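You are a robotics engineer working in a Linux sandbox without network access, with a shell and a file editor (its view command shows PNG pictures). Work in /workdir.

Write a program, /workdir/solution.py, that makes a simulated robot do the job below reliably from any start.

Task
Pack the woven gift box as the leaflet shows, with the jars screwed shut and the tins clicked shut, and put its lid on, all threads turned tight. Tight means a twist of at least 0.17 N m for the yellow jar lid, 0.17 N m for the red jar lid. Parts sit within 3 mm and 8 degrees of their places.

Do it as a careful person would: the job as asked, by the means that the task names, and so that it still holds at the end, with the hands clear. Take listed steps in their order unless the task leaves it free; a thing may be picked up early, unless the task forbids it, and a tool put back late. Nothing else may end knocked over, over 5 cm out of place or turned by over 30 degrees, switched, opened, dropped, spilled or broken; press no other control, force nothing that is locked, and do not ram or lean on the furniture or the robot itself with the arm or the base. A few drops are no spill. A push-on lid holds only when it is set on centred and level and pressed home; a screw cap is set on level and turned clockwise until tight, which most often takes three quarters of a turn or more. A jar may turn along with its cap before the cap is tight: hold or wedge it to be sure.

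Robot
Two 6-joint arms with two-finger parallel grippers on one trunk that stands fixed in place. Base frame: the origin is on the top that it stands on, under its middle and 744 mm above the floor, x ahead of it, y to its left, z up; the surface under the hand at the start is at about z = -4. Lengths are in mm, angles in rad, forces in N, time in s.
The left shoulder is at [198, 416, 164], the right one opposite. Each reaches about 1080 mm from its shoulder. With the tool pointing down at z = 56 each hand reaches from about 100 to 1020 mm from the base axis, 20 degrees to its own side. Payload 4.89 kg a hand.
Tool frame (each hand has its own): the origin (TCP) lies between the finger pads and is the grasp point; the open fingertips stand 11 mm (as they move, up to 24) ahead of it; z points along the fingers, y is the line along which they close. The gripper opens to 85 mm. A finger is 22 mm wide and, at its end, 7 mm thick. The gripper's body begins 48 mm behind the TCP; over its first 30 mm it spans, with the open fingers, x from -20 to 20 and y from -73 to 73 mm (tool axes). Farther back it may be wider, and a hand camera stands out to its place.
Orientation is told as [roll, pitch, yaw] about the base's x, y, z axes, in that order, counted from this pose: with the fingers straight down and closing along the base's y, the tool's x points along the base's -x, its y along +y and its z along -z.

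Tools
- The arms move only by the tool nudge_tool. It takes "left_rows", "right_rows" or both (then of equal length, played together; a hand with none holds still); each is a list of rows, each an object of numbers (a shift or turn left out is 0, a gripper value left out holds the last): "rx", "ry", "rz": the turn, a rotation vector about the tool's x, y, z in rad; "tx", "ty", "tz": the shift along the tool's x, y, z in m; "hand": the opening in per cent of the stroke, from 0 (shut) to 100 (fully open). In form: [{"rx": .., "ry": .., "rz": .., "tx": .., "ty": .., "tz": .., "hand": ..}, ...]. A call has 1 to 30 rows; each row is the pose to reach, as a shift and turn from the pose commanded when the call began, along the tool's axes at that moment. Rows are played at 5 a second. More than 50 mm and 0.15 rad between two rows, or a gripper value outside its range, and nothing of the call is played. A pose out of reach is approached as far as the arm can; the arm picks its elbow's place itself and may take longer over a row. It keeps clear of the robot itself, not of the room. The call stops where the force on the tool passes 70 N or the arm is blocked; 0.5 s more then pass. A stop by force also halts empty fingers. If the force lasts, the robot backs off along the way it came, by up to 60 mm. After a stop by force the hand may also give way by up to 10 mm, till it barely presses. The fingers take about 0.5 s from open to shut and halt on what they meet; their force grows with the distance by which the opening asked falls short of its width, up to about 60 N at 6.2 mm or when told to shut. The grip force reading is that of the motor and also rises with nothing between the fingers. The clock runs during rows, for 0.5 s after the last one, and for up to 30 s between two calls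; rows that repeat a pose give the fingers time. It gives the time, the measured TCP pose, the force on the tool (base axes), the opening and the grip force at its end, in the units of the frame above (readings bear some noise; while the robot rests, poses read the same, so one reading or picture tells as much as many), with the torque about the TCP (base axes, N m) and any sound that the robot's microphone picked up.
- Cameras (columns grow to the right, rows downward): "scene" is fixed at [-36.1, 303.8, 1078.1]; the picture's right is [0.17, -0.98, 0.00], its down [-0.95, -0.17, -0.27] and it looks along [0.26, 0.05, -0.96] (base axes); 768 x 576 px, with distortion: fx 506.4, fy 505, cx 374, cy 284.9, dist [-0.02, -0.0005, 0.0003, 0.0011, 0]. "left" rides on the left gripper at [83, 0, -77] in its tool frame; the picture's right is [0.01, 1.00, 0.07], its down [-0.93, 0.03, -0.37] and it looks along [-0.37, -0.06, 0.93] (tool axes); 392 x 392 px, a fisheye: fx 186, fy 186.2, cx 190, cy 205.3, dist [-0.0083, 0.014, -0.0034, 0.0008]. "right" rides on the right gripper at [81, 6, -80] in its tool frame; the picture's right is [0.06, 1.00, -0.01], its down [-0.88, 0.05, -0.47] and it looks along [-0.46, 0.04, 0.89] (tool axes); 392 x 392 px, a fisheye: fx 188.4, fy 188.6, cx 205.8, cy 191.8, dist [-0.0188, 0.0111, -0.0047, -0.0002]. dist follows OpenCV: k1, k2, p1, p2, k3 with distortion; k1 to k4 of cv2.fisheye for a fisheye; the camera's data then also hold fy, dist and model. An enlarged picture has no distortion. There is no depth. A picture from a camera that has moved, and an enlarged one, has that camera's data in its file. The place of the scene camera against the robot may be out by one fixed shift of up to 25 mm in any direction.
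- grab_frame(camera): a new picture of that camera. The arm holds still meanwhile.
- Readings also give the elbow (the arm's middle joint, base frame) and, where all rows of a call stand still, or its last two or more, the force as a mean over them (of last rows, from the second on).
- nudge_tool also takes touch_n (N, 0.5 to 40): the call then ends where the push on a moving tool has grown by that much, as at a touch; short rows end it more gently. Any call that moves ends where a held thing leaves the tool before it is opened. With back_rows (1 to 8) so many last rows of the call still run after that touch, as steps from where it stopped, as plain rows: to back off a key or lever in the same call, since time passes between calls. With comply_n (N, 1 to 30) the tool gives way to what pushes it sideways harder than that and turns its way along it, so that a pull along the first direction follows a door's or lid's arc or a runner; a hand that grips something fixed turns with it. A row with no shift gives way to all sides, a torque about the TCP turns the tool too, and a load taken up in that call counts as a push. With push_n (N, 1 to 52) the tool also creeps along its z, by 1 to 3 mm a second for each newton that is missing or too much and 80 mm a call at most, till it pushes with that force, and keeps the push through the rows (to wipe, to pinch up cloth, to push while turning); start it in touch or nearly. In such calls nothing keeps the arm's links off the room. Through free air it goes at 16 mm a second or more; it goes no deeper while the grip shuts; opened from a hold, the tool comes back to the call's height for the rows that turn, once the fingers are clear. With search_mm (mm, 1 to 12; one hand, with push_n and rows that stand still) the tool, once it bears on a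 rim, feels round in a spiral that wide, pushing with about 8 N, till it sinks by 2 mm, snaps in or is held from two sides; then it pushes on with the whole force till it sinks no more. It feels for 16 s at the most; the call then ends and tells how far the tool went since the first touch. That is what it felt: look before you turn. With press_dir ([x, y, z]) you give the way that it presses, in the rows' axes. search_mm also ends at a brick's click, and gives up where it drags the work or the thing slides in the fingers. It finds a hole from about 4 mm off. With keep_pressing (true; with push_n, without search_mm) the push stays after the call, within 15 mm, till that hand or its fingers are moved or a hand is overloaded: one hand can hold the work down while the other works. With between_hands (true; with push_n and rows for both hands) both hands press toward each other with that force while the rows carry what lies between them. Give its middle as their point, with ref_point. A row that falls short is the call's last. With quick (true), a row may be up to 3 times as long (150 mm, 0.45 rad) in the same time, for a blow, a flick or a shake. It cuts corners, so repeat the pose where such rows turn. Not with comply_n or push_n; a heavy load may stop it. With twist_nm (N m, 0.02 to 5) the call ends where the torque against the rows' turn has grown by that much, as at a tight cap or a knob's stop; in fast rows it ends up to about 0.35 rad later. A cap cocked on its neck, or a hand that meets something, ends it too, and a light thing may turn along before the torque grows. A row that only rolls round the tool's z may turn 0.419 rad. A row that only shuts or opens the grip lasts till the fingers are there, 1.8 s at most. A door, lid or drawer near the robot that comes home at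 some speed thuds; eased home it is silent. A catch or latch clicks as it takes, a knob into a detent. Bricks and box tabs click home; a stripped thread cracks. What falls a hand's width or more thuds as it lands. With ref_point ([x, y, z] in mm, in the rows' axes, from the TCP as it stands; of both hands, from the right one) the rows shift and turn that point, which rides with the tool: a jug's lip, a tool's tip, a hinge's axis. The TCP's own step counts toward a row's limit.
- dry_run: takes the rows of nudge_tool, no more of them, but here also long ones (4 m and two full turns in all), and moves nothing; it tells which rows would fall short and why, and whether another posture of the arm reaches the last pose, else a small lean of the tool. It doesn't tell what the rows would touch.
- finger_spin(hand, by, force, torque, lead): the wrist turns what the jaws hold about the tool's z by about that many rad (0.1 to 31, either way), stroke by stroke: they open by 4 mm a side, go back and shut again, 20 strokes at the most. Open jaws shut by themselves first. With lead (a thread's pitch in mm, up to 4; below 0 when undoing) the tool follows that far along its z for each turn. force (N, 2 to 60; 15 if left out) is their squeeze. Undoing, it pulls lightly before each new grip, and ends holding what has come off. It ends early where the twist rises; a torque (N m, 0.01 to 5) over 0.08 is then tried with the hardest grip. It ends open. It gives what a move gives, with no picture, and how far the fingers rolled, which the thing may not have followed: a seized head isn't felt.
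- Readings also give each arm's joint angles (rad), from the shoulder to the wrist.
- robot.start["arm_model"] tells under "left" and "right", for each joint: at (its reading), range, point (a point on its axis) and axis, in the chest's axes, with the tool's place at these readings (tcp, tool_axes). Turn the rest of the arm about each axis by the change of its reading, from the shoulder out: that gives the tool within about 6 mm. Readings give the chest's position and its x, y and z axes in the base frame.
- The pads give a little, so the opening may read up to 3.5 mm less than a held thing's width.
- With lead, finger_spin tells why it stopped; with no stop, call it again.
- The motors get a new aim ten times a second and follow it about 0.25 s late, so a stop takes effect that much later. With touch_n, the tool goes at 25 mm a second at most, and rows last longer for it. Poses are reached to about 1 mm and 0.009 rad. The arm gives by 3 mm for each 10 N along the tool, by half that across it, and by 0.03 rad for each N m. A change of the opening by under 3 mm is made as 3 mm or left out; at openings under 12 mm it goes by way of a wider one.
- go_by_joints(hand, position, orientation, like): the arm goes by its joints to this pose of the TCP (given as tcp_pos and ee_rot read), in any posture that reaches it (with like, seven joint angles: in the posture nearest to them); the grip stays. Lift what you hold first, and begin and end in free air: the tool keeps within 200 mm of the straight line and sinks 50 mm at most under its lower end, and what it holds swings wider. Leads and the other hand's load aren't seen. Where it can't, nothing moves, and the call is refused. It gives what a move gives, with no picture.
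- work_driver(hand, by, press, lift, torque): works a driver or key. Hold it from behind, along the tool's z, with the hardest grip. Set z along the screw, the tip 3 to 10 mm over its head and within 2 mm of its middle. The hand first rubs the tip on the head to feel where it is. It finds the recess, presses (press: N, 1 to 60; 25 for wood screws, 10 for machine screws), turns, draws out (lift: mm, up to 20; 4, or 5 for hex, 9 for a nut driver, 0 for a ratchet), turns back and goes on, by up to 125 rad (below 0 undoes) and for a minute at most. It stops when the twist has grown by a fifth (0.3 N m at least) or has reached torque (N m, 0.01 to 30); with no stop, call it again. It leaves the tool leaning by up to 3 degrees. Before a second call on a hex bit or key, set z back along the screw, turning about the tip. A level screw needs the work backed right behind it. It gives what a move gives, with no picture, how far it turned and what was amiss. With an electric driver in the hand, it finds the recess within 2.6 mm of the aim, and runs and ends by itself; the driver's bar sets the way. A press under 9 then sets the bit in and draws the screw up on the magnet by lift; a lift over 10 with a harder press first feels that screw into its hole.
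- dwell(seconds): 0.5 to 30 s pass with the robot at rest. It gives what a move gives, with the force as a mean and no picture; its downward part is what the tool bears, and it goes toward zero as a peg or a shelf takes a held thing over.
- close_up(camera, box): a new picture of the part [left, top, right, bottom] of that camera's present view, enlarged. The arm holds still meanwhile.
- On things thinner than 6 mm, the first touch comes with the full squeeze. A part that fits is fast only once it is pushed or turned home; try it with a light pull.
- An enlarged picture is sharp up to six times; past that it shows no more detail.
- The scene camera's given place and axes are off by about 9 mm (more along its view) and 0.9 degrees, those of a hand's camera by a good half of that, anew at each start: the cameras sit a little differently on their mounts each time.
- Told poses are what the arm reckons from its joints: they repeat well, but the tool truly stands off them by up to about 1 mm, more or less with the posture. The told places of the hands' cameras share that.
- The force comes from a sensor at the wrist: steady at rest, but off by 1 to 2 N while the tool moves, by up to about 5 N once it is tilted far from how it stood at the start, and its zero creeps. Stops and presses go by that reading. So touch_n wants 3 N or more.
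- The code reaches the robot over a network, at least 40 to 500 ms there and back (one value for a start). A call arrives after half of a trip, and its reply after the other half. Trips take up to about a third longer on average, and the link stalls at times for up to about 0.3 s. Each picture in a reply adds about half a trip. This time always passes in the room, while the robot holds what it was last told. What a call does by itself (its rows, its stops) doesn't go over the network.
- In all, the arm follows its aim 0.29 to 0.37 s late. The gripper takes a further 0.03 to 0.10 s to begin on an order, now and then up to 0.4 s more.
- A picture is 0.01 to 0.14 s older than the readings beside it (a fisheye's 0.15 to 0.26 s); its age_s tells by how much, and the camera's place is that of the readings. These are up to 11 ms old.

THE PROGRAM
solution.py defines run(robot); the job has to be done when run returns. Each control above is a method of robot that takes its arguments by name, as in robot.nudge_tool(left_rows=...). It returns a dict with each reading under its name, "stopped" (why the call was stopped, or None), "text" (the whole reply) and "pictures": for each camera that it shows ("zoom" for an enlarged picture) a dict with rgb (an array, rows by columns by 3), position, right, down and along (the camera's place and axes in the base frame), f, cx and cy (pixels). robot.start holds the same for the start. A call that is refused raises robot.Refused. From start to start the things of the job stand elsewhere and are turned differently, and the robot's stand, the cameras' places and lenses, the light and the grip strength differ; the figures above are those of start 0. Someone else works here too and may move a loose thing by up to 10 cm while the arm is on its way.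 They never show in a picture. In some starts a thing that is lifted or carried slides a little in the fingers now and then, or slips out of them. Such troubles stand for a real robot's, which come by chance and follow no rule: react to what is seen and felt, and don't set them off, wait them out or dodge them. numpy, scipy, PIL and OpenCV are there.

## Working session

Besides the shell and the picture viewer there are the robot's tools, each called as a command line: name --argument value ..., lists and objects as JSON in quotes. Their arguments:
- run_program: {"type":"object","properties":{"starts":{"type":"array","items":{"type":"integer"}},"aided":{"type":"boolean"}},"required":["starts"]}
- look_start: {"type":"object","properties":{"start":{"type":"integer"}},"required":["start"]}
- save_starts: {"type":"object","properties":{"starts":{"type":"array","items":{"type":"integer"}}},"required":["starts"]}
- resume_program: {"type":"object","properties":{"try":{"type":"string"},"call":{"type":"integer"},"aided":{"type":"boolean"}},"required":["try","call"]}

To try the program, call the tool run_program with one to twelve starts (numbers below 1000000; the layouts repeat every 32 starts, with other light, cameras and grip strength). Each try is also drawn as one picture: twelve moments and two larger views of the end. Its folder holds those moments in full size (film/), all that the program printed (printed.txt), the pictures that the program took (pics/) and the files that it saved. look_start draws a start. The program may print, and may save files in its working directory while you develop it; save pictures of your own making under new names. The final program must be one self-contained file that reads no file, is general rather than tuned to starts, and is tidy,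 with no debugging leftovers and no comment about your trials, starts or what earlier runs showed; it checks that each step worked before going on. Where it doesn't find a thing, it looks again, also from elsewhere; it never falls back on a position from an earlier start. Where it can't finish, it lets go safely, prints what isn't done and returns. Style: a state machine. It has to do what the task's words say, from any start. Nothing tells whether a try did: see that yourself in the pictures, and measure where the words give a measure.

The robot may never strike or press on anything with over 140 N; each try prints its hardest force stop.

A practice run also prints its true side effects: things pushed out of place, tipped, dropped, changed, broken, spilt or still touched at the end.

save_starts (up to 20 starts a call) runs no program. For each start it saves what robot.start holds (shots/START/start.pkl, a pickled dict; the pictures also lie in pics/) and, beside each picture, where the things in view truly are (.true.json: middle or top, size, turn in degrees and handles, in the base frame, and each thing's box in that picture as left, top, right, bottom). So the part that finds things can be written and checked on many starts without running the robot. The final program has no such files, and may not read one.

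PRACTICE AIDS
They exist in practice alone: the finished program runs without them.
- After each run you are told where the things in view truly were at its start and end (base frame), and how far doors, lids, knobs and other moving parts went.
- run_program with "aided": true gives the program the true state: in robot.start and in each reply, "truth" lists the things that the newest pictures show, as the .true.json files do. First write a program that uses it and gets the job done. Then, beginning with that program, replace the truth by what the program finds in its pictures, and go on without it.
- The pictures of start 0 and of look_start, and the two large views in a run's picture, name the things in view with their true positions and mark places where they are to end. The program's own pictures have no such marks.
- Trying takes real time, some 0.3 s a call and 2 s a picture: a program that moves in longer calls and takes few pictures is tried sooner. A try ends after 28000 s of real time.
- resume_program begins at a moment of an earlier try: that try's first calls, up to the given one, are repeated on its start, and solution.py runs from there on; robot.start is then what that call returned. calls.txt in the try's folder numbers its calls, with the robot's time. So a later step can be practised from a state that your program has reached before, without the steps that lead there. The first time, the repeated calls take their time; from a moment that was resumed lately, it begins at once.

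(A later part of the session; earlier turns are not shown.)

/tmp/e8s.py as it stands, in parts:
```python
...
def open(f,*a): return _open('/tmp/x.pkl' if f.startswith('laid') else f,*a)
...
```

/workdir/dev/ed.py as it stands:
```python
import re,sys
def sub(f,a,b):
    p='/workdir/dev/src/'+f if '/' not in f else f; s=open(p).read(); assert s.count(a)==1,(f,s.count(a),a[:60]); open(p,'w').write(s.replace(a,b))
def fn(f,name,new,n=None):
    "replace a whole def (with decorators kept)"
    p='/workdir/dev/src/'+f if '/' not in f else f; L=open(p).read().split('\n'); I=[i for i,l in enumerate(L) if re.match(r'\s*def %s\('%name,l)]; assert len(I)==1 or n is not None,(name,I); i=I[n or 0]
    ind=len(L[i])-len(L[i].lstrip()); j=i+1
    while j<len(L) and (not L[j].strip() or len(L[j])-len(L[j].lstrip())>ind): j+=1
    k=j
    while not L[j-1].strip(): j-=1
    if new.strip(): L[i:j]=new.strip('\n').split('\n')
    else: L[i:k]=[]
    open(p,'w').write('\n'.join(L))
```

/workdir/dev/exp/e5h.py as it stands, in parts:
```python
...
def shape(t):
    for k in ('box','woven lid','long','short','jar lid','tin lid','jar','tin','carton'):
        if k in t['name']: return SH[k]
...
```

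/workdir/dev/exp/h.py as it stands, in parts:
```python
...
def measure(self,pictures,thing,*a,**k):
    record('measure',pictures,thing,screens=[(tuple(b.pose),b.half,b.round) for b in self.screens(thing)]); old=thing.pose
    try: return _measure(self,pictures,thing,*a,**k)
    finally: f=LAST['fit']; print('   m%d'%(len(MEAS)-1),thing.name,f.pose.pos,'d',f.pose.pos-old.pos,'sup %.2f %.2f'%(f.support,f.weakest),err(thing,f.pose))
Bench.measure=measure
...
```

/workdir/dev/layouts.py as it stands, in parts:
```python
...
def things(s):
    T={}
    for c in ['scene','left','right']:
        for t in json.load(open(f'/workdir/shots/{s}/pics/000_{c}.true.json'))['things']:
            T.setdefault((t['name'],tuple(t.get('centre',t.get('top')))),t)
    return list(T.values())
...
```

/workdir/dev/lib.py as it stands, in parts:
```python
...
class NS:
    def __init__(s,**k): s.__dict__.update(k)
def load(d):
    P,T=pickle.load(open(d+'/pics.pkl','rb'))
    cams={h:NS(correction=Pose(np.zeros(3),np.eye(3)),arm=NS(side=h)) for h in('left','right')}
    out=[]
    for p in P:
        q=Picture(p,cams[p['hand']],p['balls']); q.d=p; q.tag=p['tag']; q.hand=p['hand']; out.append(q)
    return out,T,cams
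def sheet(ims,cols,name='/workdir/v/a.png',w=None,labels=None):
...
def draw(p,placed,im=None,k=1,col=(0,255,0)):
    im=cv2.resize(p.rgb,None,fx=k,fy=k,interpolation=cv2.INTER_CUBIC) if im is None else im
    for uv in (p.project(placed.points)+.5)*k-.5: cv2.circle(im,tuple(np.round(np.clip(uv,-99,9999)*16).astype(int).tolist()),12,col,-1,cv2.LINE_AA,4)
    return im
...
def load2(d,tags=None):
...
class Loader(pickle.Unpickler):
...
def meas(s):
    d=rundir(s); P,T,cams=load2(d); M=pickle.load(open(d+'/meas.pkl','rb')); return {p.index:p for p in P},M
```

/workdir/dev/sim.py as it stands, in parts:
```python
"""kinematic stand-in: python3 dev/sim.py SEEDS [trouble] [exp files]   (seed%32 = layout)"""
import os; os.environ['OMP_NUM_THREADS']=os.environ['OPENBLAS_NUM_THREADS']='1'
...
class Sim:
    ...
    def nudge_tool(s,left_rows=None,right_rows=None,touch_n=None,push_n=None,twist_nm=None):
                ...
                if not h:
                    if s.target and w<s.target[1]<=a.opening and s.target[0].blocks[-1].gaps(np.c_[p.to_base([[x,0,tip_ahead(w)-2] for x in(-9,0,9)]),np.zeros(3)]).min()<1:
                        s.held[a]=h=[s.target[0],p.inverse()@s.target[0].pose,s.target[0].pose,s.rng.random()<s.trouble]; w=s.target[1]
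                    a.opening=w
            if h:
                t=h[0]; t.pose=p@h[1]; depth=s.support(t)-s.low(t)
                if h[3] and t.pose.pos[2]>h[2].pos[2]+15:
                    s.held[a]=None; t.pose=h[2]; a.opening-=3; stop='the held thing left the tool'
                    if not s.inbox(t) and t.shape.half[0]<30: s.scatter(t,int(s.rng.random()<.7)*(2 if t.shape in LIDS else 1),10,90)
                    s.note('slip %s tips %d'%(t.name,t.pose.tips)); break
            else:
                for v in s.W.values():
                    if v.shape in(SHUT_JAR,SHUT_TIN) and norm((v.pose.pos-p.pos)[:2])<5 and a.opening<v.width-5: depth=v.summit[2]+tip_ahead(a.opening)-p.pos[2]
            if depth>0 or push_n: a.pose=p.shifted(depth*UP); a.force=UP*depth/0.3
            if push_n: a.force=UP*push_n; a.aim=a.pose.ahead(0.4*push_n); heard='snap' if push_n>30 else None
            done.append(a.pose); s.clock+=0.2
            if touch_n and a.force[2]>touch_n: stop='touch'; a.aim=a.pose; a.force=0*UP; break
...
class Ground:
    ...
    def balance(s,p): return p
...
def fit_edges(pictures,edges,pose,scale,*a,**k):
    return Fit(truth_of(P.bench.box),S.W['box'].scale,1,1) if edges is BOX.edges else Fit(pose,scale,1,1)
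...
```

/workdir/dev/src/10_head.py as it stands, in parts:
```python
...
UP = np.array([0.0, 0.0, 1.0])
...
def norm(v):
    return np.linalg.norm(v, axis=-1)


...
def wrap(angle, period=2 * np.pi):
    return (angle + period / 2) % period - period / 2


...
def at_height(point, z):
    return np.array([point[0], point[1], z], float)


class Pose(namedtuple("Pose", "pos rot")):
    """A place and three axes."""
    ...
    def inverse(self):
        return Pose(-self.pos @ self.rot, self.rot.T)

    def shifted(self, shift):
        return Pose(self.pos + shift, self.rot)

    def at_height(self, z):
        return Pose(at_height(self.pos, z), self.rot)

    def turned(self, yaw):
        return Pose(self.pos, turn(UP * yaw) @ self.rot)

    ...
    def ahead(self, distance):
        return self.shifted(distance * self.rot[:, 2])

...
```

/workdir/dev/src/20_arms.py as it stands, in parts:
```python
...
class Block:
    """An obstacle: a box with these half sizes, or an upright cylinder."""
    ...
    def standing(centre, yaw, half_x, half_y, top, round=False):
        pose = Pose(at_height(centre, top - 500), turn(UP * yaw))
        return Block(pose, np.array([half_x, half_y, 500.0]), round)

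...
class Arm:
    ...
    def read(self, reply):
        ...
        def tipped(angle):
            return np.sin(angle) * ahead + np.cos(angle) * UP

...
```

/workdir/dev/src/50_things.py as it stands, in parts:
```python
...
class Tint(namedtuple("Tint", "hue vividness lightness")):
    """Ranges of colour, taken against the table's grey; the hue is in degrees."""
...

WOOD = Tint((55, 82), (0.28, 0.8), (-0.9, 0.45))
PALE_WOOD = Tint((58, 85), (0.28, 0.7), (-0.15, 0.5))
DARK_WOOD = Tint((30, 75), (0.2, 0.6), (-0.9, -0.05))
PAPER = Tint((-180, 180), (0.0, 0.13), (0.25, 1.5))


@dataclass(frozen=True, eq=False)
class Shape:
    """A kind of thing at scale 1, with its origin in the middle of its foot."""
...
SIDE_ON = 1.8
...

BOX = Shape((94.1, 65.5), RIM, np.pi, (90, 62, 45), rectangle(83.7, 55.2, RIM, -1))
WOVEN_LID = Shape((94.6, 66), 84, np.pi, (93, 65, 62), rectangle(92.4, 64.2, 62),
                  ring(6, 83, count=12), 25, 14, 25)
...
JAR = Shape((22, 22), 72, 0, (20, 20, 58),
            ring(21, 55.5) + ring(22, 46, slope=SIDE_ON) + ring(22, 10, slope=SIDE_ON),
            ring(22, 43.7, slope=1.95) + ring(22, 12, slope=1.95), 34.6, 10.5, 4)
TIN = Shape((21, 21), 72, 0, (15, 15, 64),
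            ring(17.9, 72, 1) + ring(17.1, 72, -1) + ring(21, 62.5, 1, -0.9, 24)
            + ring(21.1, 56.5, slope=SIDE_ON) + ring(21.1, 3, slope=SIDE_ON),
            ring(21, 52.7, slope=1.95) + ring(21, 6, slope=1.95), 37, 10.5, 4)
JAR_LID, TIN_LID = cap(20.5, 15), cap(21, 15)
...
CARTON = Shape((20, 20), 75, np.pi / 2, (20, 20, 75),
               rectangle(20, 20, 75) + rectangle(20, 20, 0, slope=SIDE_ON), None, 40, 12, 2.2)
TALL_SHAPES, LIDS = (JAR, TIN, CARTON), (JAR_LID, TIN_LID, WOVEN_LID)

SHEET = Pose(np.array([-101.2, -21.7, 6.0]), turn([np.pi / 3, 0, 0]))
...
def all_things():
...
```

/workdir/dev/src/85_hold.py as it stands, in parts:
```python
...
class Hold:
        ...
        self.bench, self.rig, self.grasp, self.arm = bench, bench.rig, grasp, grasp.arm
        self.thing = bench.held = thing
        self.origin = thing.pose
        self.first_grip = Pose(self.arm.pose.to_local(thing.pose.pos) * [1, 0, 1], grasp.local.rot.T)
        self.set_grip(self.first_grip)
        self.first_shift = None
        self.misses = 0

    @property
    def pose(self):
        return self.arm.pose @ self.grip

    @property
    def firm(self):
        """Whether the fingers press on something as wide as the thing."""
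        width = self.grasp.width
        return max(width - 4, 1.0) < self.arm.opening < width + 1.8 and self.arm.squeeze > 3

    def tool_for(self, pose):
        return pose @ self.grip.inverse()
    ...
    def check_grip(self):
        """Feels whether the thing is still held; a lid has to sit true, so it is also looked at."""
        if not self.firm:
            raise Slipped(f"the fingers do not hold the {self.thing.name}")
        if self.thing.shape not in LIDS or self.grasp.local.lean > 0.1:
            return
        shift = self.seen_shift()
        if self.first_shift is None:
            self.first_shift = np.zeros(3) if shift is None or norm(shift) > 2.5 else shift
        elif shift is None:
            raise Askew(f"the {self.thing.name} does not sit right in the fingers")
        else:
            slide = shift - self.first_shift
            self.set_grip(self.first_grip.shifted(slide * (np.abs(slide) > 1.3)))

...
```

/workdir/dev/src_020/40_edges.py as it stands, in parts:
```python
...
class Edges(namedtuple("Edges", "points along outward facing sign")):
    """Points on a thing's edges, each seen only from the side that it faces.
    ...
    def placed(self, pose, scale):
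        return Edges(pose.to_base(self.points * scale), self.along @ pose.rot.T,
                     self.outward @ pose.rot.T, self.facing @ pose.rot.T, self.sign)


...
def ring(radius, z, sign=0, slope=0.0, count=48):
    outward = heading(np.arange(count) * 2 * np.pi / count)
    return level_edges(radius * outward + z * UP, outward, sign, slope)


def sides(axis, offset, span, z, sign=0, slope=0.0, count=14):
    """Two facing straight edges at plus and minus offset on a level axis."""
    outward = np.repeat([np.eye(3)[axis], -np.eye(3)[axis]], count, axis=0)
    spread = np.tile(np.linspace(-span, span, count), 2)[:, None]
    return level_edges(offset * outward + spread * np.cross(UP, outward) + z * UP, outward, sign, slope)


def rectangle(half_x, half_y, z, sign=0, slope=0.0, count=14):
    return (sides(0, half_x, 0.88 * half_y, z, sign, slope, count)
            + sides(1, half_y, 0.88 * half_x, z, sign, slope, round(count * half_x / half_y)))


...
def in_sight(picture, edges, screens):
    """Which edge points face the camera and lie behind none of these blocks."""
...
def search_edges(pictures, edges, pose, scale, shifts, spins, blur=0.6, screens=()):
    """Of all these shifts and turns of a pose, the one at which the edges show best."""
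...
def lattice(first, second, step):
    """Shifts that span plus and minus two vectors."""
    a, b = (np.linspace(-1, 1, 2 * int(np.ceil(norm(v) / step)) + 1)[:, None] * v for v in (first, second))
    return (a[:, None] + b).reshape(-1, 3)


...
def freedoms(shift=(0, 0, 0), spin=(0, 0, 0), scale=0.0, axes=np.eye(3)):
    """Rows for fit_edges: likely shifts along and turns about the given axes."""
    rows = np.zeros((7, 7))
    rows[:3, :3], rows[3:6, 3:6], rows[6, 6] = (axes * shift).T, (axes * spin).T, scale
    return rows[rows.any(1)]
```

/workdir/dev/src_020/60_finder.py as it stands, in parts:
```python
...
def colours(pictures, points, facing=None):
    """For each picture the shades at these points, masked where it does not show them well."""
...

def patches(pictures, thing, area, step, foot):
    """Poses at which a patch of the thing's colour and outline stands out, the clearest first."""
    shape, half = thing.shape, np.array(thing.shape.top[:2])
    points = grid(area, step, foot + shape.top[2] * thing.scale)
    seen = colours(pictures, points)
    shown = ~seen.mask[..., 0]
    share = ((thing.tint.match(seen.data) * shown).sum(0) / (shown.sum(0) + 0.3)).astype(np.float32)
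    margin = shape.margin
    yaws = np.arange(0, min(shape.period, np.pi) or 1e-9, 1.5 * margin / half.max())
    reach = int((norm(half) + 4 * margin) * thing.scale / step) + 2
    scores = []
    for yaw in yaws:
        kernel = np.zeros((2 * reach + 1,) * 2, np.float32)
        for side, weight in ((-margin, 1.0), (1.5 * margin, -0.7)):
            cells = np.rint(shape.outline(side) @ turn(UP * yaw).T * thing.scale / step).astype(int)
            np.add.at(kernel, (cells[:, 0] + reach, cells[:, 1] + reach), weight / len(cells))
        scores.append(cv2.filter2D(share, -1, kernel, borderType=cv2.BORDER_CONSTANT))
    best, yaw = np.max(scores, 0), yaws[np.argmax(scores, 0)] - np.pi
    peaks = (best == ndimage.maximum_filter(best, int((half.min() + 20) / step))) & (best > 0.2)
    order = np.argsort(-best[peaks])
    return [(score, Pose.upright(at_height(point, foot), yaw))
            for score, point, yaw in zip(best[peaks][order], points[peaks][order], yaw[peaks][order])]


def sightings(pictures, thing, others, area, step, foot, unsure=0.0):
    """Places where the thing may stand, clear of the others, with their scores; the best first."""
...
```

```bash
cd /workdir
cat > dev/l0.py <<'E'
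exec(open('/workdir/dev/lib.py').read())
def laid(starts=(16,17,18,19,20,22)):
    for s in starts:
        d=f'/workdir/runs/025_start{s}'; P,T,cams=load2(d,('round','lying')); P={p.index:p for p in P}
        for k in range(len(glob.glob(d+'/laid*.pkl'))):
            p,info=Loader(open(d+f'/laid{k}.pkl','rb')).load(); p.rig.obstacles=p.bench.obstacles
            if not info['truth']: continue
            new=all_things()
            for n,t in p.bench.things.items(): t.tint,t.mark_tint=new[n].tint,new[n].mark_tint
            yield NS(s=s,k=k,p=p,b=p.bench,thing=p.bench.things[info['name']],round=[p.bench.ground.balance(P[i]) for i in info['round']],zooms=[P[i] for i in info['zooms']],extra=P.get(info['zooms'][1]+1),truth=info['truth'])
E
cat > /tmp/a.py <<'E'
exec(open('/workdir/dev/l0.py').read())
ims=[];lab=[]
for c in laid((18,19,22)):
    ims.append(c.zooms[0].rgb); lab.append(f"{c.s}/{c.k} {c.thing.name} {c.truth['tilt']}")
sheet(ims,7,w=210,labels=lab)
E
python3 /tmp/a.py
```

```text
Traceback (most recent call last):
  File "/tmp/a.py", line 3, in <module>
    for c in laid((18,19,22)):
             ~~~~^^^^^^^^^^^^
  File "<string>", line 10, in laid
TypeError: NS.__init__() got multiple values for argument 's'
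```

View /workdir/v/a.png

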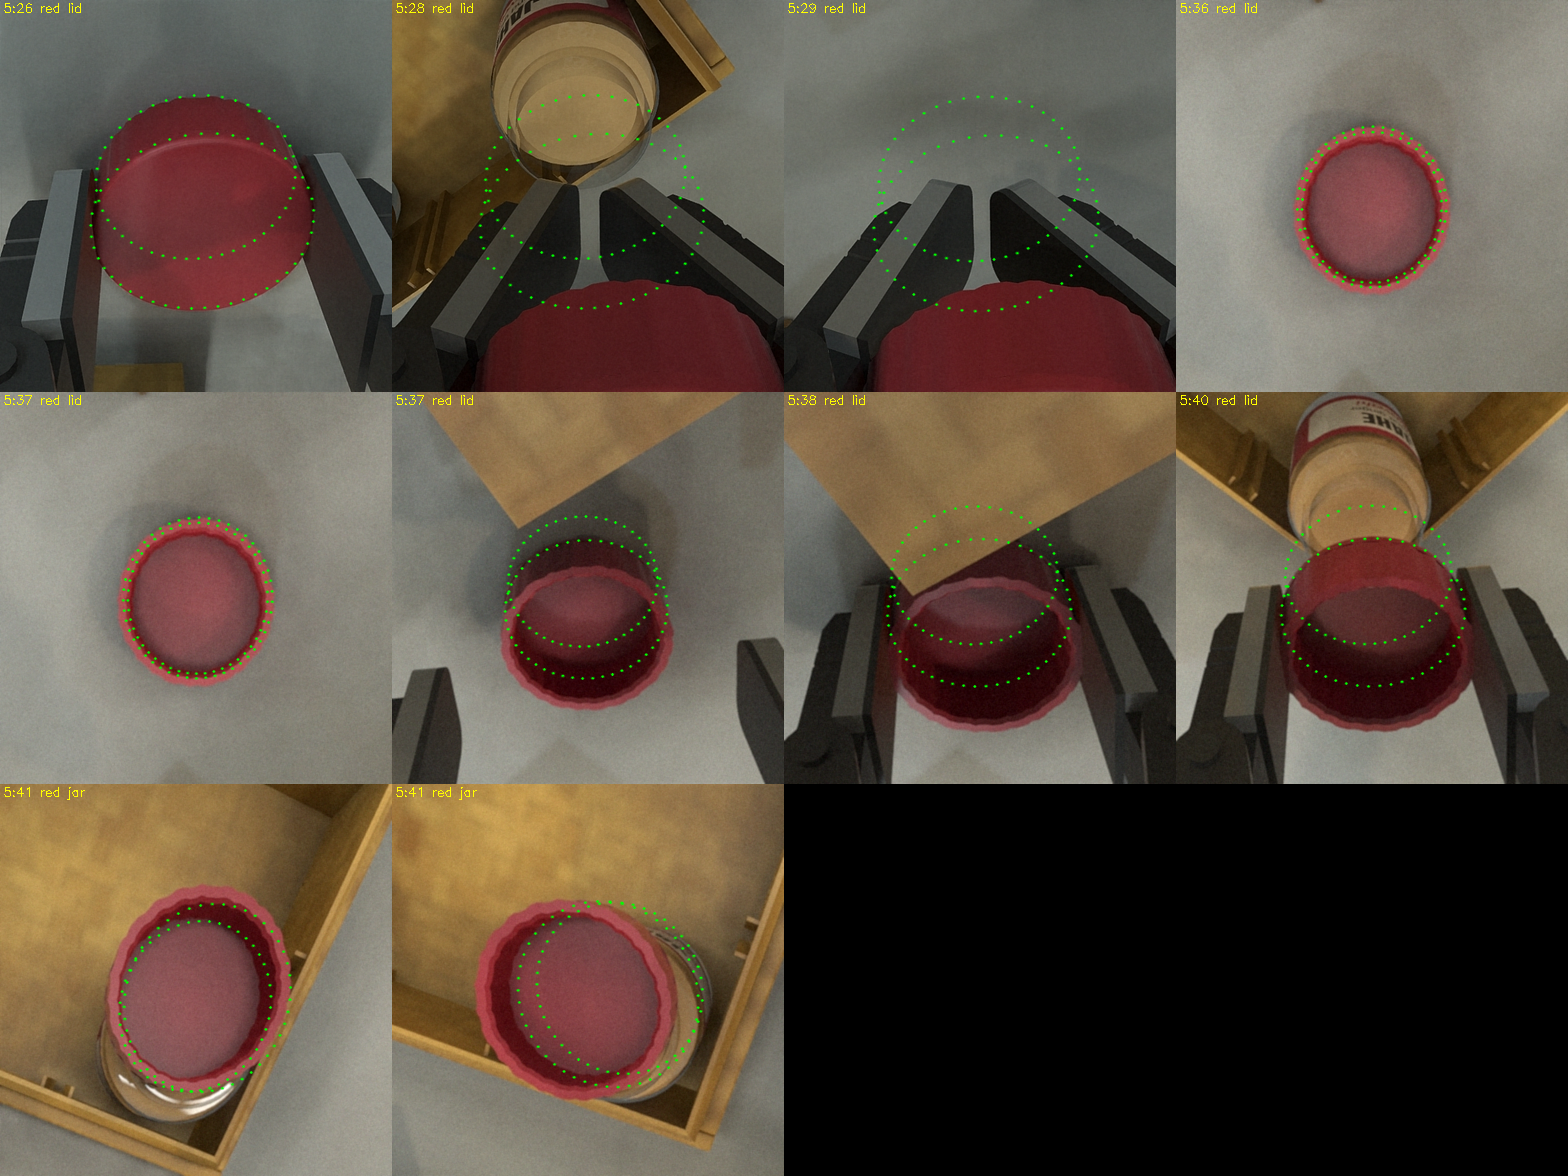

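```bash
cd /workdir && sed -i 's/def __init__(s,\*\*k): s.__dict__.update(k)/def __init__(_s,**k): _s.__dict__.update(k)/' dev/lib.py && python3 /tmp/a.py && ls -la v/a.png
```

```text
-rw-r--r-- 1 agent agent 1519325 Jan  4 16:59 v/a.png
```

View /workdir/v/a.png

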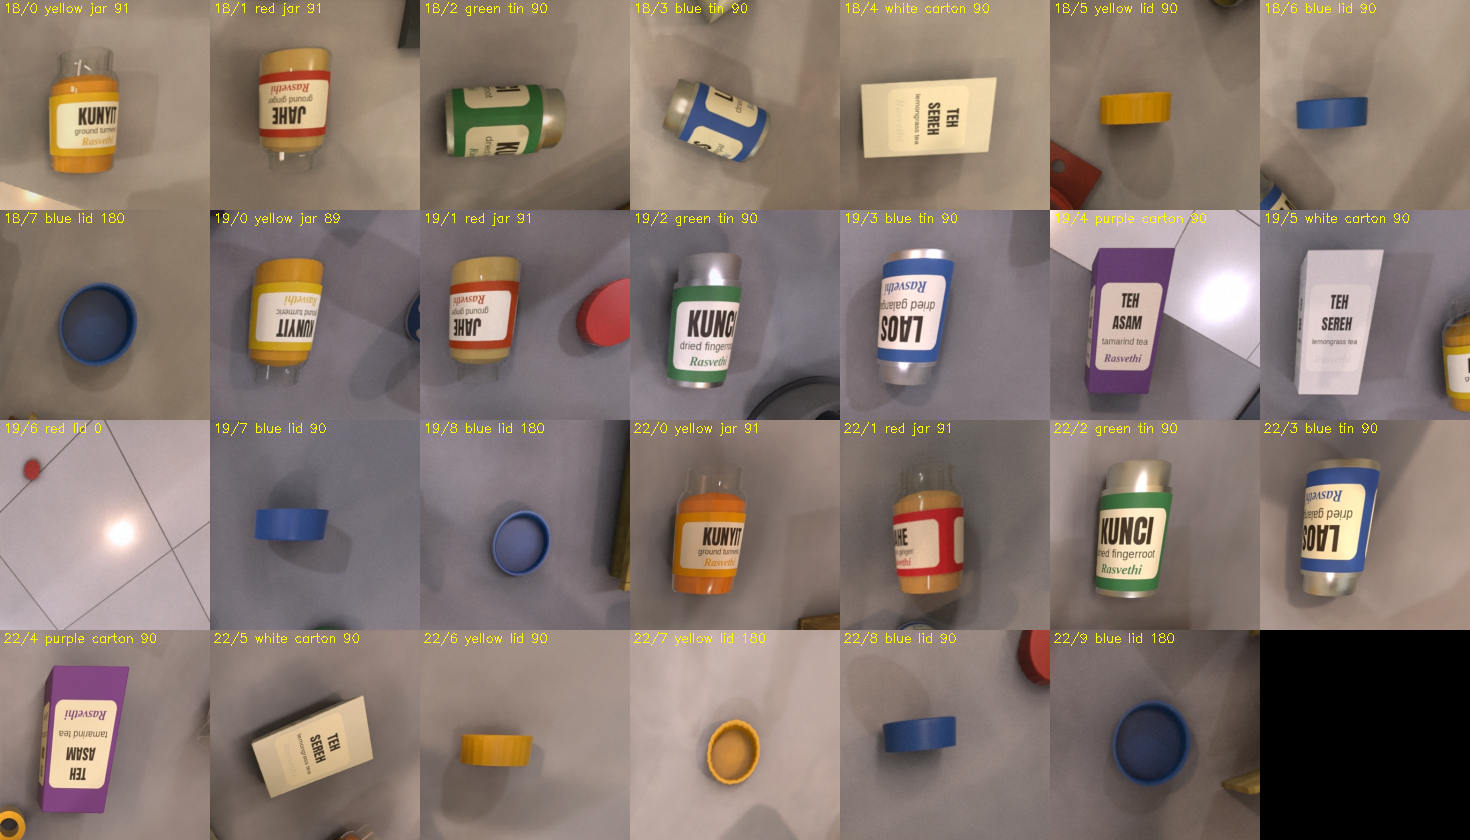

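```bash
cd /workdir && cat > /tmp/p.py <<'E'
exec(open('dev/ed.py').read())
sub('50_things.py','''WOOD = Tint((55, 82)''','''class Mixed(tuple):
    """Any of several tints."""

    def match(self, colours):
        return np.max([tint.match(colours) for tint in self], 0)


WOOD = Tint((55, 82)''')
sub('50_things.py','''(0.0, 0.13), (0.25, 1.5))
''','''(0.0, 0.13), (0.25, 1.5))
LABEL = Tint((-180, 180), (0.0, 0.25), (0.2, 1.5))
''')
sub('50_things.py','''TALL_SHAPES, LIDS = (JAR, TIN, CARTON), (JAR_LID, TIN_LID, WOVEN_LID)
''','''TALL_SHAPES, CAPS = (JAR, TIN, CARTON), (JAR_LID, TIN_LID)
LYING = {         # what a fallen thing looks like, and how far from its foot the middle of that is
    JAR: (roller(21.7, 27.2, 15.9, 18), 28.1),
    TIN: (roller(21.1, 26.7, 23.3), 29.8),
    JAR_LID: (roller(20.5, 7.5, 3), 7.5),
    TIN_LID: (roller(21, 7.5, 3), 7.5),
    CARTON: (Shape((37.5, 20), 40, np.pi, (37.5, 20, 40),
                   rectangle(37.5, 20, 40) + rectangle(37.5, 20, 0, slope=SIDE_ON),
                   sides(0, 31, 14, 40)), 37.5)}
''')
sub('50_things.py','''BOX = Shape(''','''def hoops(radius, offsets):
    """Rings round a cylinder that lies along x."""
    first, *others = (ring(radius, offset, slope=np.pi / 2) for offset in offsets)
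    return sum(others, first).placed(Pose.tipped(radius * UP, 0, 1), 1)


def roller(radius, half, band, *seams):
    edges = (sides(1, radius, 0.85 * half, radius, count=round(half))
             + hoops(radius, np.outer((1, -1), (half, *seams)).flat))
    return Shape((half, radius), 2 * radius, np.pi, (half, 0.95 * radius, 1.5 * radius), edges,
                 hoops(radius, (band, -band)))


BOX = Shape(''')
sub('50_things.py','''    @property
    def edges(self):
        return self.shape.edges
''','''    def stance(self, tips):
        """Its pose against its stand-in's."""
        if tips == 1:
            return Pose.tipped(self.scale * np.array([-LYING[self.shape][1], 0, self.shape.half[0]]), 0, 1)
        return Pose.tipped(self.scale * self.shape.height * tips / 2 * UP, 0, tips)

    def stand_in(self, tips):
        """An upright thing that looks as this one does when it is tipped so many times."""
        pose = self.pose and self.pose @ self.stance(tips).inverse()
        if tips != 1:
            return replace(self, pose=pose)
        colour = self.mark_tint or self.tint
        return replace(self, pose=pose, shape=LYING[self.shape][0], mark_tint=colour,
                       tint=self.tint if self.shape in CAPS else Mixed((self.tint, colour, LABEL)))
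''')
sub('85_hold.py','not in LIDS or','not in (*CAPS, WOVEN_LID) or')
sub('dev/sim.py','t.shape in LIDS','t.shape in CAPS')
sub('60_finder.py','''def patches(''','''def print_ahead(pictures, lying):
    """How much darker the front half of a lying thing's label is; the bold print is near the top."""
    def lightness(side):
        label = hoops(lying.shape.half[1], side * np.arange(2, 12, 0.5)).placed(lying.pose, lying.scale)
        return colours(pictures, label.points, label.facing - 0.3 * UP)[..., 0].filled(0).mean()

    return lightness(-1) - lightness(1)


def patches(''')
E
python3 /tmp/p.py; cat > dev/l1.py <<'E'
exec(open('/workdir/dev/l0.py').read())
for c in laid():
    t,b=c.thing,c.b
    if c.truth['centre'][2]<-50: continue
    area=t.pose.pos[:2]+240*np.array([[-1],[1]]); others=b.standing([t,b.box]+b.dividers); o=[]
    for tips in(0,1):
        f=sightings(c.round,t.stand_in(tips),others,area,4.0,b.table)
        o.append([(round(float(s),2),int(norm((g.pose.pos-c.truth['centre'])[:2]))) for s,g in f[:2]])
    x=''
    if f and t.pose.tips==1:
        g=f[0][1]; g.pose=g.pose.turned(np.pi*(g.pose.rot[:,0]@t.pose.rot[:,2]<0)); old=g.pose; sh=g.shape
        pose=search_edges(c.zooms,sh.edges,g.pose,g.scale,lattice(10*g.pose.rot[:,0],10*g.pose.rot[:,1],0.6),[a*UP for a in np.arange(-4,5)/max(sh.half)],0.5)
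        fit=fit_edges(c.zooms,sh.edges,pose,g.scale,freedoms((2,2,0.3),(0,0,0.03)),(1.0,0.7,0.6)); g.pose=fit.pose
        e=((fit.pose@t.stance(1)).ahead(t.shape.height*t.scale/2).pos-c.truth['centre'])@fit.pose.rot
        x='sup %.2f %.2f'%(fit.support,fit.weakest),e.round(1).tolist(),'dyaw %.2f'%wrap(fit.pose.bearing-old.bearing),'ink %.3f %.3f'%(print_ahead(c.zooms,g),print_ahead(c.round,replace(g,pose=old)))
    print(c.s,c.k,t.name[:10],c.truth['tilt'],*o,*x)
E
python3 dev/l1.py | tr -d ','
```

```text
16 0 yellow jar 91 [(0.09 13)] [(0.42 4) (0.31 262)] sup 0.64 0.63 [1.5 0.5 2.5] dyaw 0.00 ink 0.035 0.033
16 1 red jar 90 [] [(0.46 7) (0.18 336)] sup 0.45 0.43 [-0.2 -0.3 -3.7] dyaw 0.01 ink 0.038 0.015
16 2 green tin 90 [(0.02 166) (0.01 202)] [(0.58 5) (0.49 310)] sup 0.83 0.82 [0.3 -0.1 -0.9] dyaw -0.01 ink 0.094 0.085
16 3 blue tin 90 [(0.02 209)] [(0.15 0) (0.03 286)] sup 0.83 0.80 [0.4 0.6 0.3] dyaw -0.01 ink 0.111 -0.009
16 4 white cart 90 [(0.17 203) (0.13 253)] [(0.91 0) (0.42 333)] sup 0.91 0.82 [0.9 0.0 -1.0] dyaw 0.00 ink 0.022 0.013
16 5 yellow lid 90 [(0.18 141) (0.14 0)] [(0.58 0) (0.18 134)] sup 0.95 0.94 [-0.9 -0.1 1.3] dyaw 0.01 ink 0.002 -0.006
16 6 yellow lid 180 [(0.23 0) (0.2 219)] [(0.17 203) (0.17 224)]
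16 7 green lid 90 [(0.21 1)] [(0.77 0)] sup 0.89 0.83 [-0.2 0.3 -0.5] dyaw -0.01 ink 0.069 0.034
16 8 green lid 180 [(0.36 0)] [(0.18 8)]
17 0 yellow jar 91 [(0.07 220) (0.06 254)] [(0.31 2) (0.27 176)] sup 0.42 0.32 [3.5 0.2 2.7] dyaw 0.00 ink 0.120 0.060
17 1 red jar 90 [(0.02 269) (0.02 40)] [(0.26 11) (0.01 317)] sup 0.31 0.32 [-0.7 -2.9 -0.8] dyaw 0.17 ink 0.017 -0.025
17 2 blue tin 90 [(0.01 332) (0.01 274)] [(0.52 5) (0.09 159)] sup 0.97 0.93 [1.0 -0.2 -0.3] dyaw 0.00 ink 0.119 0.055
17 3 red lid 124 [(0.13 19)] [(0.2 32) (0.19 19)] sup 0.32 0.33 [21.0 2.0 -3.3] dyaw -0.10 ink -0.052 -0.069
18 0 yellow jar 91 [(0.05 37) (0.02 19)] [(0.36 1) (0.01 153)] sup 0.55 0.53 [2.2 -0.1 2.0] dyaw -0.00 ink 0.107 0.063
18 1 red jar 91 [(0.04 42)] [(0.37 6) (0.02 279)] sup 0.51 0.42 [2.7 0.2 0.5] dyaw 0.02 ink 0.084 0.024
18 2 green tin 90 [(0.01 337) (0.0 221)] [(0.46 5) (0.02 258)] sup 0.79 0.79 [0.8 -0.3 -0.9] dyaw -0.00 ink 0.052 0.053
18 3 blue tin 90 [(0.02 184) (0.02 125)] [(0.64 5) (0.01 248)] sup 0.62 0.62 [0.3 0.5 -0.1] dyaw -0.01 ink 0.029 0.020
18 4 white cart 90 [(0.23 284) (0.18 9)] [(0.89 0) (0.08 231)] sup 0.99 0.99 [-0.0 0.1 -0.4] dyaw -0.00 ink 0.036 0.030
18 5 yellow lid 90 [(0.04 8)] [(0.17 223) (0.13 0)] sup 0.00 0.67 [215.0 3.9 2.4] dyaw -0.20 ink 0.000 -0.018
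18 6 blue lid 90 [(0.08 6)] [(0.56 0)] sup 0.80 0.76 [-0.8 0.3 -1.9] dyaw 0.01 ink -0.001 -0.083
18 7 blue lid 180 [(0.18 0)] [(0.08 15)]
19 0 yellow jar 89 [(0.23 219) (0.05 19)] [(0.36 7) (0.26 212)] sup 0.41 0.41 [-0.2 0.5 -4.9] dyaw 0.07 ink 0.080 0.078
19 1 red jar 91 [(0.03 40)] [(0.14 8) (0.02 250)] sup 0.59 0.58 [2.8 0.5 1.2] dyaw 0.07 ink 0.074 -0.021
19 2 green tin 90 [(0.05 192) (0.02 115)] [(0.57 354) (0.31 3)] sup 0.00 0.67 [-177.6 -319.7 -12.8] dyaw -0.15 ink 0.000 -0.000
19 3 blue tin 90 [(0.01 243) (0.01 197)] [(0.56 5) (0.04 262)] sup 0.73 0.67 [1.1 0.1 -1.6] dyaw -0.01 ink 0.115 0.084
19 4 purple car 90 [(0.07 25) (0.06 29)] [(0.51 0) (0.04 165)] sup 0.98 0.96 [-0.8 -0.1 -0.3] dyaw 0.00 ink 0.026 0.027
19 5 white cart 90 [(0.12 137) (0.1 10)] [(0.89 0) (0.07 143)] sup 0.98 0.95 [-0.1 -0.1 -0.3] dyaw -0.00 ink 0.030 0.047
19 7 blue lid 90 [(0.17 3)] [(0.68 0)] sup 0.88 0.87 [0.0 0.4 2.0] dyaw 0.01 ink 0.009 -0.075
19 8 blue lid 180 [(0.36 0)] [(0.15 11)]
20 0 green tin 90 [(0.07 227) (0.07 233)] [(0.41 6) (0.12 238)] sup 0.83 0.80 [0.2 0.7 -0.9] dyaw 0.04 ink 0.151 0.128
20 1 blue tin 90 [(0.03 189) (0.02 203)] [(0.28 1) (0.04 234)] sup 0.81 0.75 [-0.1 0.8 0.5] dyaw 0.01 ink 0.067 0.009
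20 2 white cart 90 [(0.19 12) (0.06 153)] [(0.92 0) (0.08 177)] sup 0.99 0.99 [0.0 0.4 -1.2] dyaw 0.00 ink 0.029 0.033
20 3 yellow lid 90 [(0.15 203) (0.1 5)] [(0.45 0) (0.14 200)] sup 0.86 0.78 [0.4 1.8 0.3] dyaw 0.01 ink 0.001 -0.032
20 4 yellow lid 180 [(0.21 0)] [(0.07 4)]
20 5 green lid 90 [(0.09 1) (0.04 311)] [(0.31 0) (0.14 291)] sup 0.92 0.89 [-0.3 -0.9 2.9] dyaw -0.01 ink -0.005 -0.075
22 0 yellow jar 91 [(0.04 30)] [(0.38 6) (0.19 290)] sup 0.59 0.56 [2.2 -0.5 -0.4] dyaw 0.02 ink 0.113 0.060
22 1 red jar 91 [(0.02 319) (0.01 197)] [(0.44 7) (0.01 260)] sup 0.58 0.53 [2.1 -1.2 -4.9] dyaw -0.01 ink 0.018 0.020
22 2 green tin 90 [(0.01 114) (0.01 309)] [(0.29 1) (0.14 33)] sup 0.80 0.79 [0.0 0.1 -0.2] dyaw -0.02 ink 0.148 0.024
22 3 blue tin 90 [(0.03 311)] [(0.6 4) (0.04 175)] sup 0.82 0.81 [1.3 -0.1 -0.3] dyaw -0.00 ink 0.097 0.075
22 4 purple car 90 [(0.1 19) (0.05 29)] [(0.55 0) (0.09 31)] sup 0.99 0.99 [0.3 0.4 0.3] dyaw -0.00 ink 0.025 0.041
22 5 white cart 90 [(0.23 9) (0.17 246)] [(0.89 0) (0.17 191)] sup 0.99 0.99 [0.5 -0.7 0.3] dyaw 0.00 ink 0.026 0.034
22 6 yellow lid 90 [(0.1 1)] [(0.51 0)] sup 0.89 0.79 [-0.5 -1.4 -2.5] dyaw 0.01 ink -0.049 -0.032
22 7 yellow lid 180 [(0.22 0)] [(0.03 10)]
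22 8 blue lid 90 [(0.12 8)] [(0.47 2)] sup 0.83 0.71 [0.6 -0.3 -4.6] dyaw 0.00 ink -0.053 -0.006
22 9 blue lid 180 [] []
```

```bash
cd /workdir && cat > /tmp/a.py <<'E'
exec(open('/workdir/dev/l0.py').read())
ims=[];lab=[]
for c in laid((16,17,19,22)):
    t,b=c.thing,c.b
    if t.shape is not JAR: continue
    t.pose=t.pose.shifted((c.truth['centre']-t.pose.ahead(36*t.scale).pos)*[1,1,0]).at_height(b.table+22*t.scale)
    g=t.stand_in(1); sh=g.shape
    pose=search_edges(c.zooms,sh.edges,g.pose,g.scale,lattice(3*g.pose.rot[:,0],3*g.pose.rot[:,1],0.6),[a*UP for a in np.arange(-4,5)/max(sh.half)],0.5)
    fit=fit_edges(c.zooms,sh.edges,pose,g.scale,freedoms((2,2,0.3),(0,0,0.03)),(1.0,0.7,0.6))
    e=sh.edges.placed(pose,g.scale); v=in_sight(c.zooms[0],e,[]); e=Edges(*(a[v] for a in e))
    ims.append(draw(c.zooms[0],e,k=1.3)[60:450,90:420]); lab.append(f"{c.s}/{c.k} {fit.support:.2f} {((pose.pos-g.pose.pos)@g.pose.rot).round(1)}")
sheet(ims,4,labels=lab)
E
python3 /tmp/a.py
```

```text
(no output)
```

View /workdir/v/a.png

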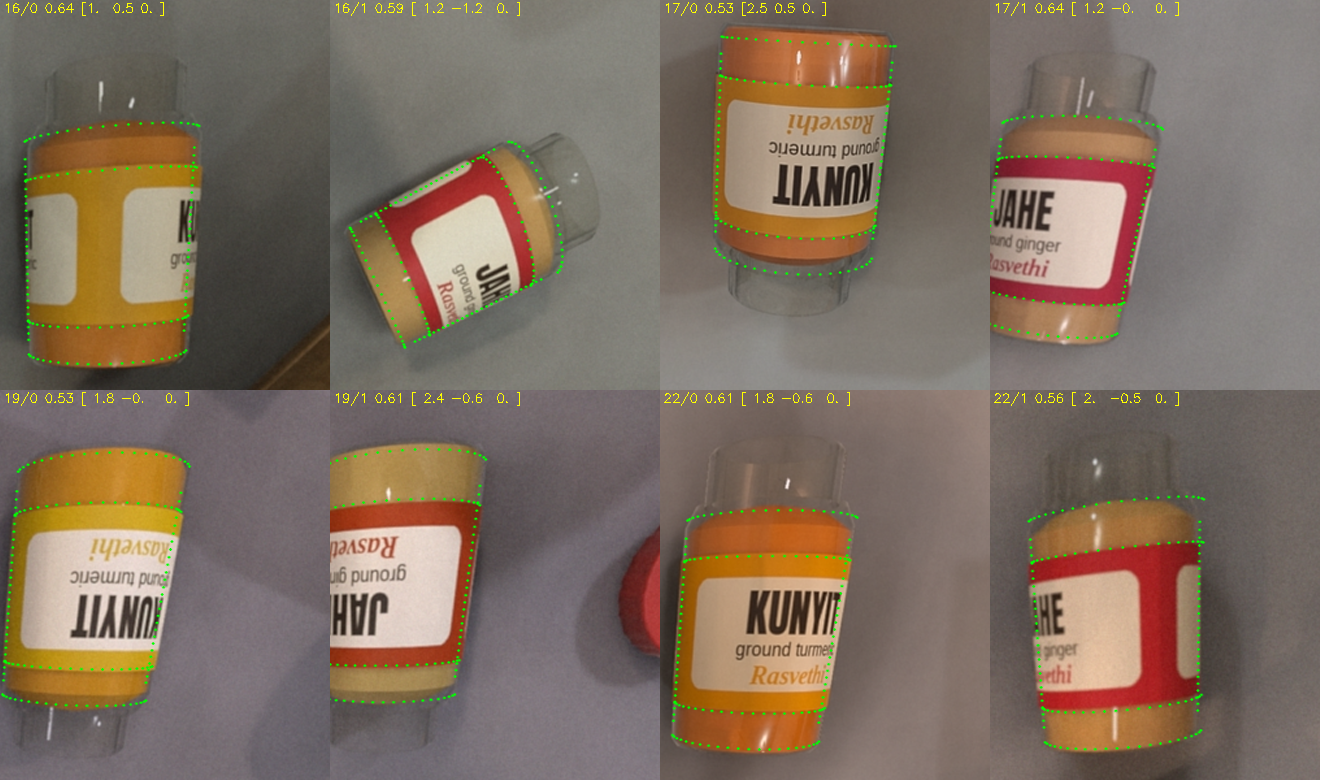

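```bash
cd /workdir && cat > /tmp/p.py <<'E'
exec(open('dev/ed.py').read())
fn('50_things.py','roller','''
def roller(radius, half, *seams):
    """A lying cylinder with a coloured band between these seams at either end."""
    edges = sides(1, radius, 0.9 * seams[0], radius, count=20) + hoops(radius, np.outer((1, -1), seams).flat)
    return Shape((half, radius), 2 * radius, np.pi, (half, 0.95 * radius, 1.5 * radius), edges,
                 hoops(radius, np.multiply((1, -1), seams[0] - 2.5)))
''')
sub('50_things.py','roller(21.7, 27.2, 15.9, 18), 28.1','roller(22, 27.5, 18, 13.7), 30')
sub('50_things.py','roller(21.1, 26.7, 23.3), 29.8','roller(21.1, 27, 26.7, 20.4), 30')
sub('50_things.py','roller(20.5, 7.5, 3)','roller(20.5, 7.5, 7.5)')
sub('50_things.py','roller(21, 7.5, 3)','roller(21, 7.5, 7.5)')
fn('60_finder.py','print_ahead','''
def print_ahead(pictures, lying):
    """How much more ink the front half of a lying thing's label bears; its top has the bold print."""
    def ink(side):
        label = hoops(lying.shape.half[1], side * np.arange(2, 12, 0.5)).placed(lying.pose, lying.scale)
        seen = colours(pictures, label.points, label.facing - 0.3 * UP)
        value = seen[..., 0] + 0.7 * norm(seen[..., 1:])
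        return (value < np.ma.median(value) - 0.25).filled(False).mean()

    return ink(1) - ink(-1)
''')
E
python3 /tmp/p.py; python3 dev/l1.py | tr -d ',' | grep -v " lid" | sed -E 's/ \[[^]]*\] \[/ [/' | cut -c1-110
cat > /tmp/a.py <<'E'
exec(open('/workdir/dev/lib.py').read())
D=[]
for d in glob.glob('runs/020_*')+glob.glob('runs/025_*'):
    P,M=meas(d)
    D+=[([P[i] for i in m['pics']],m) for m in M if m['kind']=='measure' and m['shape']=='JAR' and len(m['pics'])==2 and m['truth'] and m['truth']['tilt']<2 and norm((m['prior'][0]-m['truth']['centre'])[:2])<8]
print(len(D))
for a,r,l in((55.5,21,10),(55.5,21,12),(54,21,12),(53,21,12),(54,20.6,12),(52,20.6,12),(52,21,12)):
    E=ring(r,a)+ring(22,l+36,slope=SIDE_ON)+ring(22,l,slope=SIDE_ON); o=[]
    for pics,m in D:
        sc=[Block(Pose(*p),h,r_) for p,h,r_ in m['screens']]; p=Pose(*m['prior']).at_height(m['truth']['foot_top_z'][0])
        p=search_edges(pics,E,p,m['scale'],lattice(4*p.rot[:,0],4*p.rot[:,1],.6),[0*UP],.5,sc); f=fit_edges(pics,E,p,m['scale'],freedoms((2,2,.3)),(1,.7,.6),screens=sc)
        e=f.pose.pos+36*m['scale']*UP-m['truth']['centre']; o.append([f.support,norm(e[:2]),e[2]])
    o=np.array(o); print(a,r,l,o.mean(0),o.std(0),o[:,0].min())
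E
python3 /tmp/a.py
```

```text
16 0 yellow jar 91 [(0.55 5) (0.32 261)] sup 0.70 0.62 [-0.4 0.0 -0.6] dyaw 0.01 ink 0.054 0.056
16 1 red jar 90 [(0.65 5) (0.14 308)] sup 0.65 0.56 [-0.3 -0.6 0.7] dyaw -0.00 ink 0.048 0.016
16 2 green tin 90 [(0.33 2) (0.33 309)] sup 0.56 0.56 [0.1 -0.0 -1.0] dyaw 0.14 ink 0.045 -0.014
16 3 blue tin 90 [(0.38 3) (0.02 280)] sup 0.51 0.50 [0.5 1.0 5.3] dyaw -0.10 ink 0.098 0.036
16 4 white cart 90 [(0.91 0) (0.42 333)] sup 0.91 0.82 [0.9 0.0 -1.0] dyaw 0.00 ink 0.023 0.060
17 0 yellow jar 91 [(0.53 5) (0.26 196)] sup 0.68 0.60 [0.8 0.1 -2.6] dyaw -0.01 ink 0.114 0.105
17 1 red jar 90 [(0.55 6) (0.02 306)] sup 0.68 0.63 [-0.8 -0.5 -1.4] dyaw -0.00 ink 0.059 0.068
17 2 blue tin 90 [(0.52 5) (0.04 111)] sup 0.65 0.61 [0.9 -0.3 -0.6] dyaw -0.03 ink 0.013 0.053
18 0 yellow jar 91 [(0.51 5) (0.01 260)] sup 0.71 0.65 [0.3 -0.7 -1.1] dyaw 0.01 ink 0.038 0.078
18 1 red jar 91 [(0.65 5) (0.04 279)] sup 0.72 0.69 [0.7 -0.3 -1.3] dyaw 0.01 ink 0.084 0.085
18 2 green tin 90 [(0.45 5) (0.01 256)] sup 0.59 0.59 [0.6 -0.2 -1.1] dyaw 0.01 ink 0.028 -0.029
18 3 blue tin 90 [(0.63 5) (0.02 272)] sup 0.43 0.41 [0.1 0.5 -0.3] dyaw -0.01 ink 0.038 0.062
18 4 white cart 90 [(0.89 0) (0.08 231)] sup 0.99 0.99 [-0.0 0.1 -0.4] dyaw -0.00 ink 0.038 0.074
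19 0 yellow jar 89 [(0.5 5) (0.32 220)] sup 0.70 0.63 [0.3 0.4 -0.3] dyaw 0.02 ink 0.070 0.082
19 1 red jar 91 [(0.18 9) (0.0 70)] sup 0.61 0.60 [0.9 0.1 0.4] dyaw 0.04 ink -0.009 0.006
19 2 green tin 90 [(0.43 353) (0.32 3)] sup 0.00 0.67 [-177.4 -318.4 -12.3] dyaw -0.15 ink 0.000 0.003
19 3 blue tin 90 [(0.58 5) (0.03 262)] sup 0.52 0.50 [0.9 0.1 -1.4] dyaw 0.01 ink 0.037 -0.011
19 4 purple car 90 [(0.51 0) (0.04 165)] sup 0.98 0.96 [-0.8 -0.1 -0.3] dyaw 0.00 ink 0.024 0.057
19 5 white cart 90 [(0.89 0) (0.07 143)] sup 0.98 0.95 [-0.1 -0.1 -0.3] dyaw -0.00 ink 0.036 0.072
20 0 green tin 90 [(0.48 5) (0.09 224)] sup 0.57 0.56 [0.0 0.8 -1.0] dyaw -0.01 ink 0.043 0.002
20 1 blue tin 90 [(0.27 0) (0.03 255)] sup 0.57 0.53 [-0.2 0.7 0.4] dyaw 0.00 ink -0.001 -0.003
20 2 white cart 90 [(0.92 0) (0.08 177)] sup 0.99 0.99 [0.0 0.4 -1.2] dyaw 0.00 ink 0.016 0.075
22 0 yellow jar 91 [(0.61 5) (0.18 287)] sup 0.81 0.77 [0.4 -1.0 -2.8] dyaw 0.01 ink 0.065 0.039
22 1 red jar 91 [(0.63 5) (0.01 267)] sup 0.76 0.72 [0.2 -0.7 -6.7] dyaw 0.01 ink 0.001 0.034
22 2 green tin 90 [(0.28 0) (0.13 33)] sup 0.54 0.51 [-0.1 -0.0 -0.6] dyaw -0.01 ink -0.012 -0.036
22 3 blue tin 90 [(0.59 4) (0.03 174)] sup 0.57 0.57 [1.1 -0.1 -0.4] dyaw -0.00 ink -0.011 0.045
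22 4 purple car 90 [(0.55 0) (0.09 31)] sup 0.99 0.99 [0.3 0.4 0.3] dyaw -0.00 ink 0.023 0.061
22 5 white cart 90 [(0.89 0) (0.17 191)] sup 0.99 0.99 [0.5 -0.7 0.3] dyaw 0.00 ink 0.033 0.069
73
55.5 21 10 [ 0.82  0.62 -0.44] [0.08 0.37 0.75] 0.6494845360824743
55.5 21 12 [ 0.86  0.62 -0.53] [0.08 0.39 0.66] 0.6818181818181818
54 21 12 [0.87 0.6  0.52] [0.08 0.34 0.63] 0.6907216494845361
53 21 12 [0.84 0.62 1.3 ] [0.09 0.34 0.83] 0.5979381443298969
54 20.6 12 [0.67 0.86 1.11] [0.1  0.48 0.95] 0.4536082474226804
52 20.6 12 [0.65 1.19 0.53] [0.09 0.65 1.36] 0.4845360824742268
52 21 12 [0.81 0.69 1.75] [0.11 0.44 1.29] 0.5523809523809524
```

```bash
cd /workdir && cat > /tmp/p.py <<'E'
exec(open('dev/ed.py').read())
sub('50_things.py','27, 26.7, 20.4)','27, 26.7)')
sub('50_things.py','ring(21, 55.5) + ring(22, 46, slope=SIDE_ON) + ring(22, 10, slope=SIDE_ON)','ring(21, 54.7) + ring(22, 48, slope=SIDE_ON) + ring(22, 12, slope=SIDE_ON)')
sub('50_things.py','ring(22, 43.7, slope=1.95) + ring(22, 12, slope=1.95)','ring(22, 45.7, slope=1.95) + ring(22, 14.2, slope=1.95)')
E
python3 /tmp/p.py; cat > /tmp/a.py <<'E'
exec(open('/workdir/dev/l0.py').read())
R={}
for c in laid():
    t,b=c.thing,c.b
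    if t.shape in CAPS: continue
    t.pose=t.pose.shifted((c.truth['centre']-t.pose.ahead(t.shape.height/2*t.scale).pos)*[1,1,0]).at_height(b.table+t.shape.half[0]*t.scale)
    g=t.stand_in(1); sh=g.shape
    pose=search_edges(c.zooms,sh.edges,g.pose,g.scale,lattice(3*g.pose.rot[:,0],3*g.pose.rot[:,1],0.6),[a*UP for a in np.arange(-4,5)/max(sh.half)],0.5)
    g.pose=fit_edges(c.zooms,sh.edges,pose,g.scale,freedoms((2,2,0.3),(0,0,0.03)),(1.0,0.7,0.6)).pose
    o=[]
    for lo,hi in((2,12),(4,12),(6,14)):
        V=[]
        for side in(1,-1):
            L=hoops(sh.half[1],side*np.arange(lo,hi,.5)).placed(g.pose,g.scale); s=colours(c.zooms,L.points,L.facing-.3*UP); V.append((s[...,0]+.7*norm(s[...,1:])).compressed())
        top=np.percentile(np.r_[V[0],V[1]],70)
        o+=[V[1].mean()-V[0].mean(),(V[0]<top-.3).mean()-(V[1]<top-.3).mean(),np.log(V[0].std()/V[1].std())]
    R.setdefault(t.name,[]).append(o)
np.set_printoptions(precision=3)
for k,v in R.items(): print(k[:10].ljust(10),np.min(v,0),'\n          ',np.mean(v,0))
E
python3 /tmp/a.py
```

```text
yellow jar [0.064 0.049 0.553 0.073 0.05  0.624 0.053 0.057 0.534] 
           [0.209 0.229 0.909 0.22  0.239 1.003 0.159 0.18  1.019]
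red jar    [0.065 0.078 0.14  0.074 0.09  0.13  0.073 0.012 0.085] 
           [0.141 0.144 0.647 0.136 0.147 0.635 0.094 0.099 0.498]
green tin  [0.14  0.184 0.375 0.14  0.172 0.38  0.159 0.21  0.376] 
           [0.31  0.299 0.507 0.304 0.291 0.504 0.326 0.335 0.529]
blue tin   [0.068 0.069 0.429 0.052 0.059 0.385 0.06  0.076 0.357] 
           [0.229 0.176 0.713 0.213 0.161 0.689 0.227 0.185 0.718]
white cart [ 0.051  0.064  0.597  0.014  0.01   0.503 -0.025 -0.021  0.295] 
           [0.074 0.082 0.768 0.041 0.037 0.66  0.009 0.007 0.47 ]
purple car [ 0.064  0.065  0.257  0.015  0.007  0.179 -0.013 -0.033  0.097] 
           [ 0.066  0.067  0.285  0.018  0.01   0.204 -0.009 -0.03   0.124]
```

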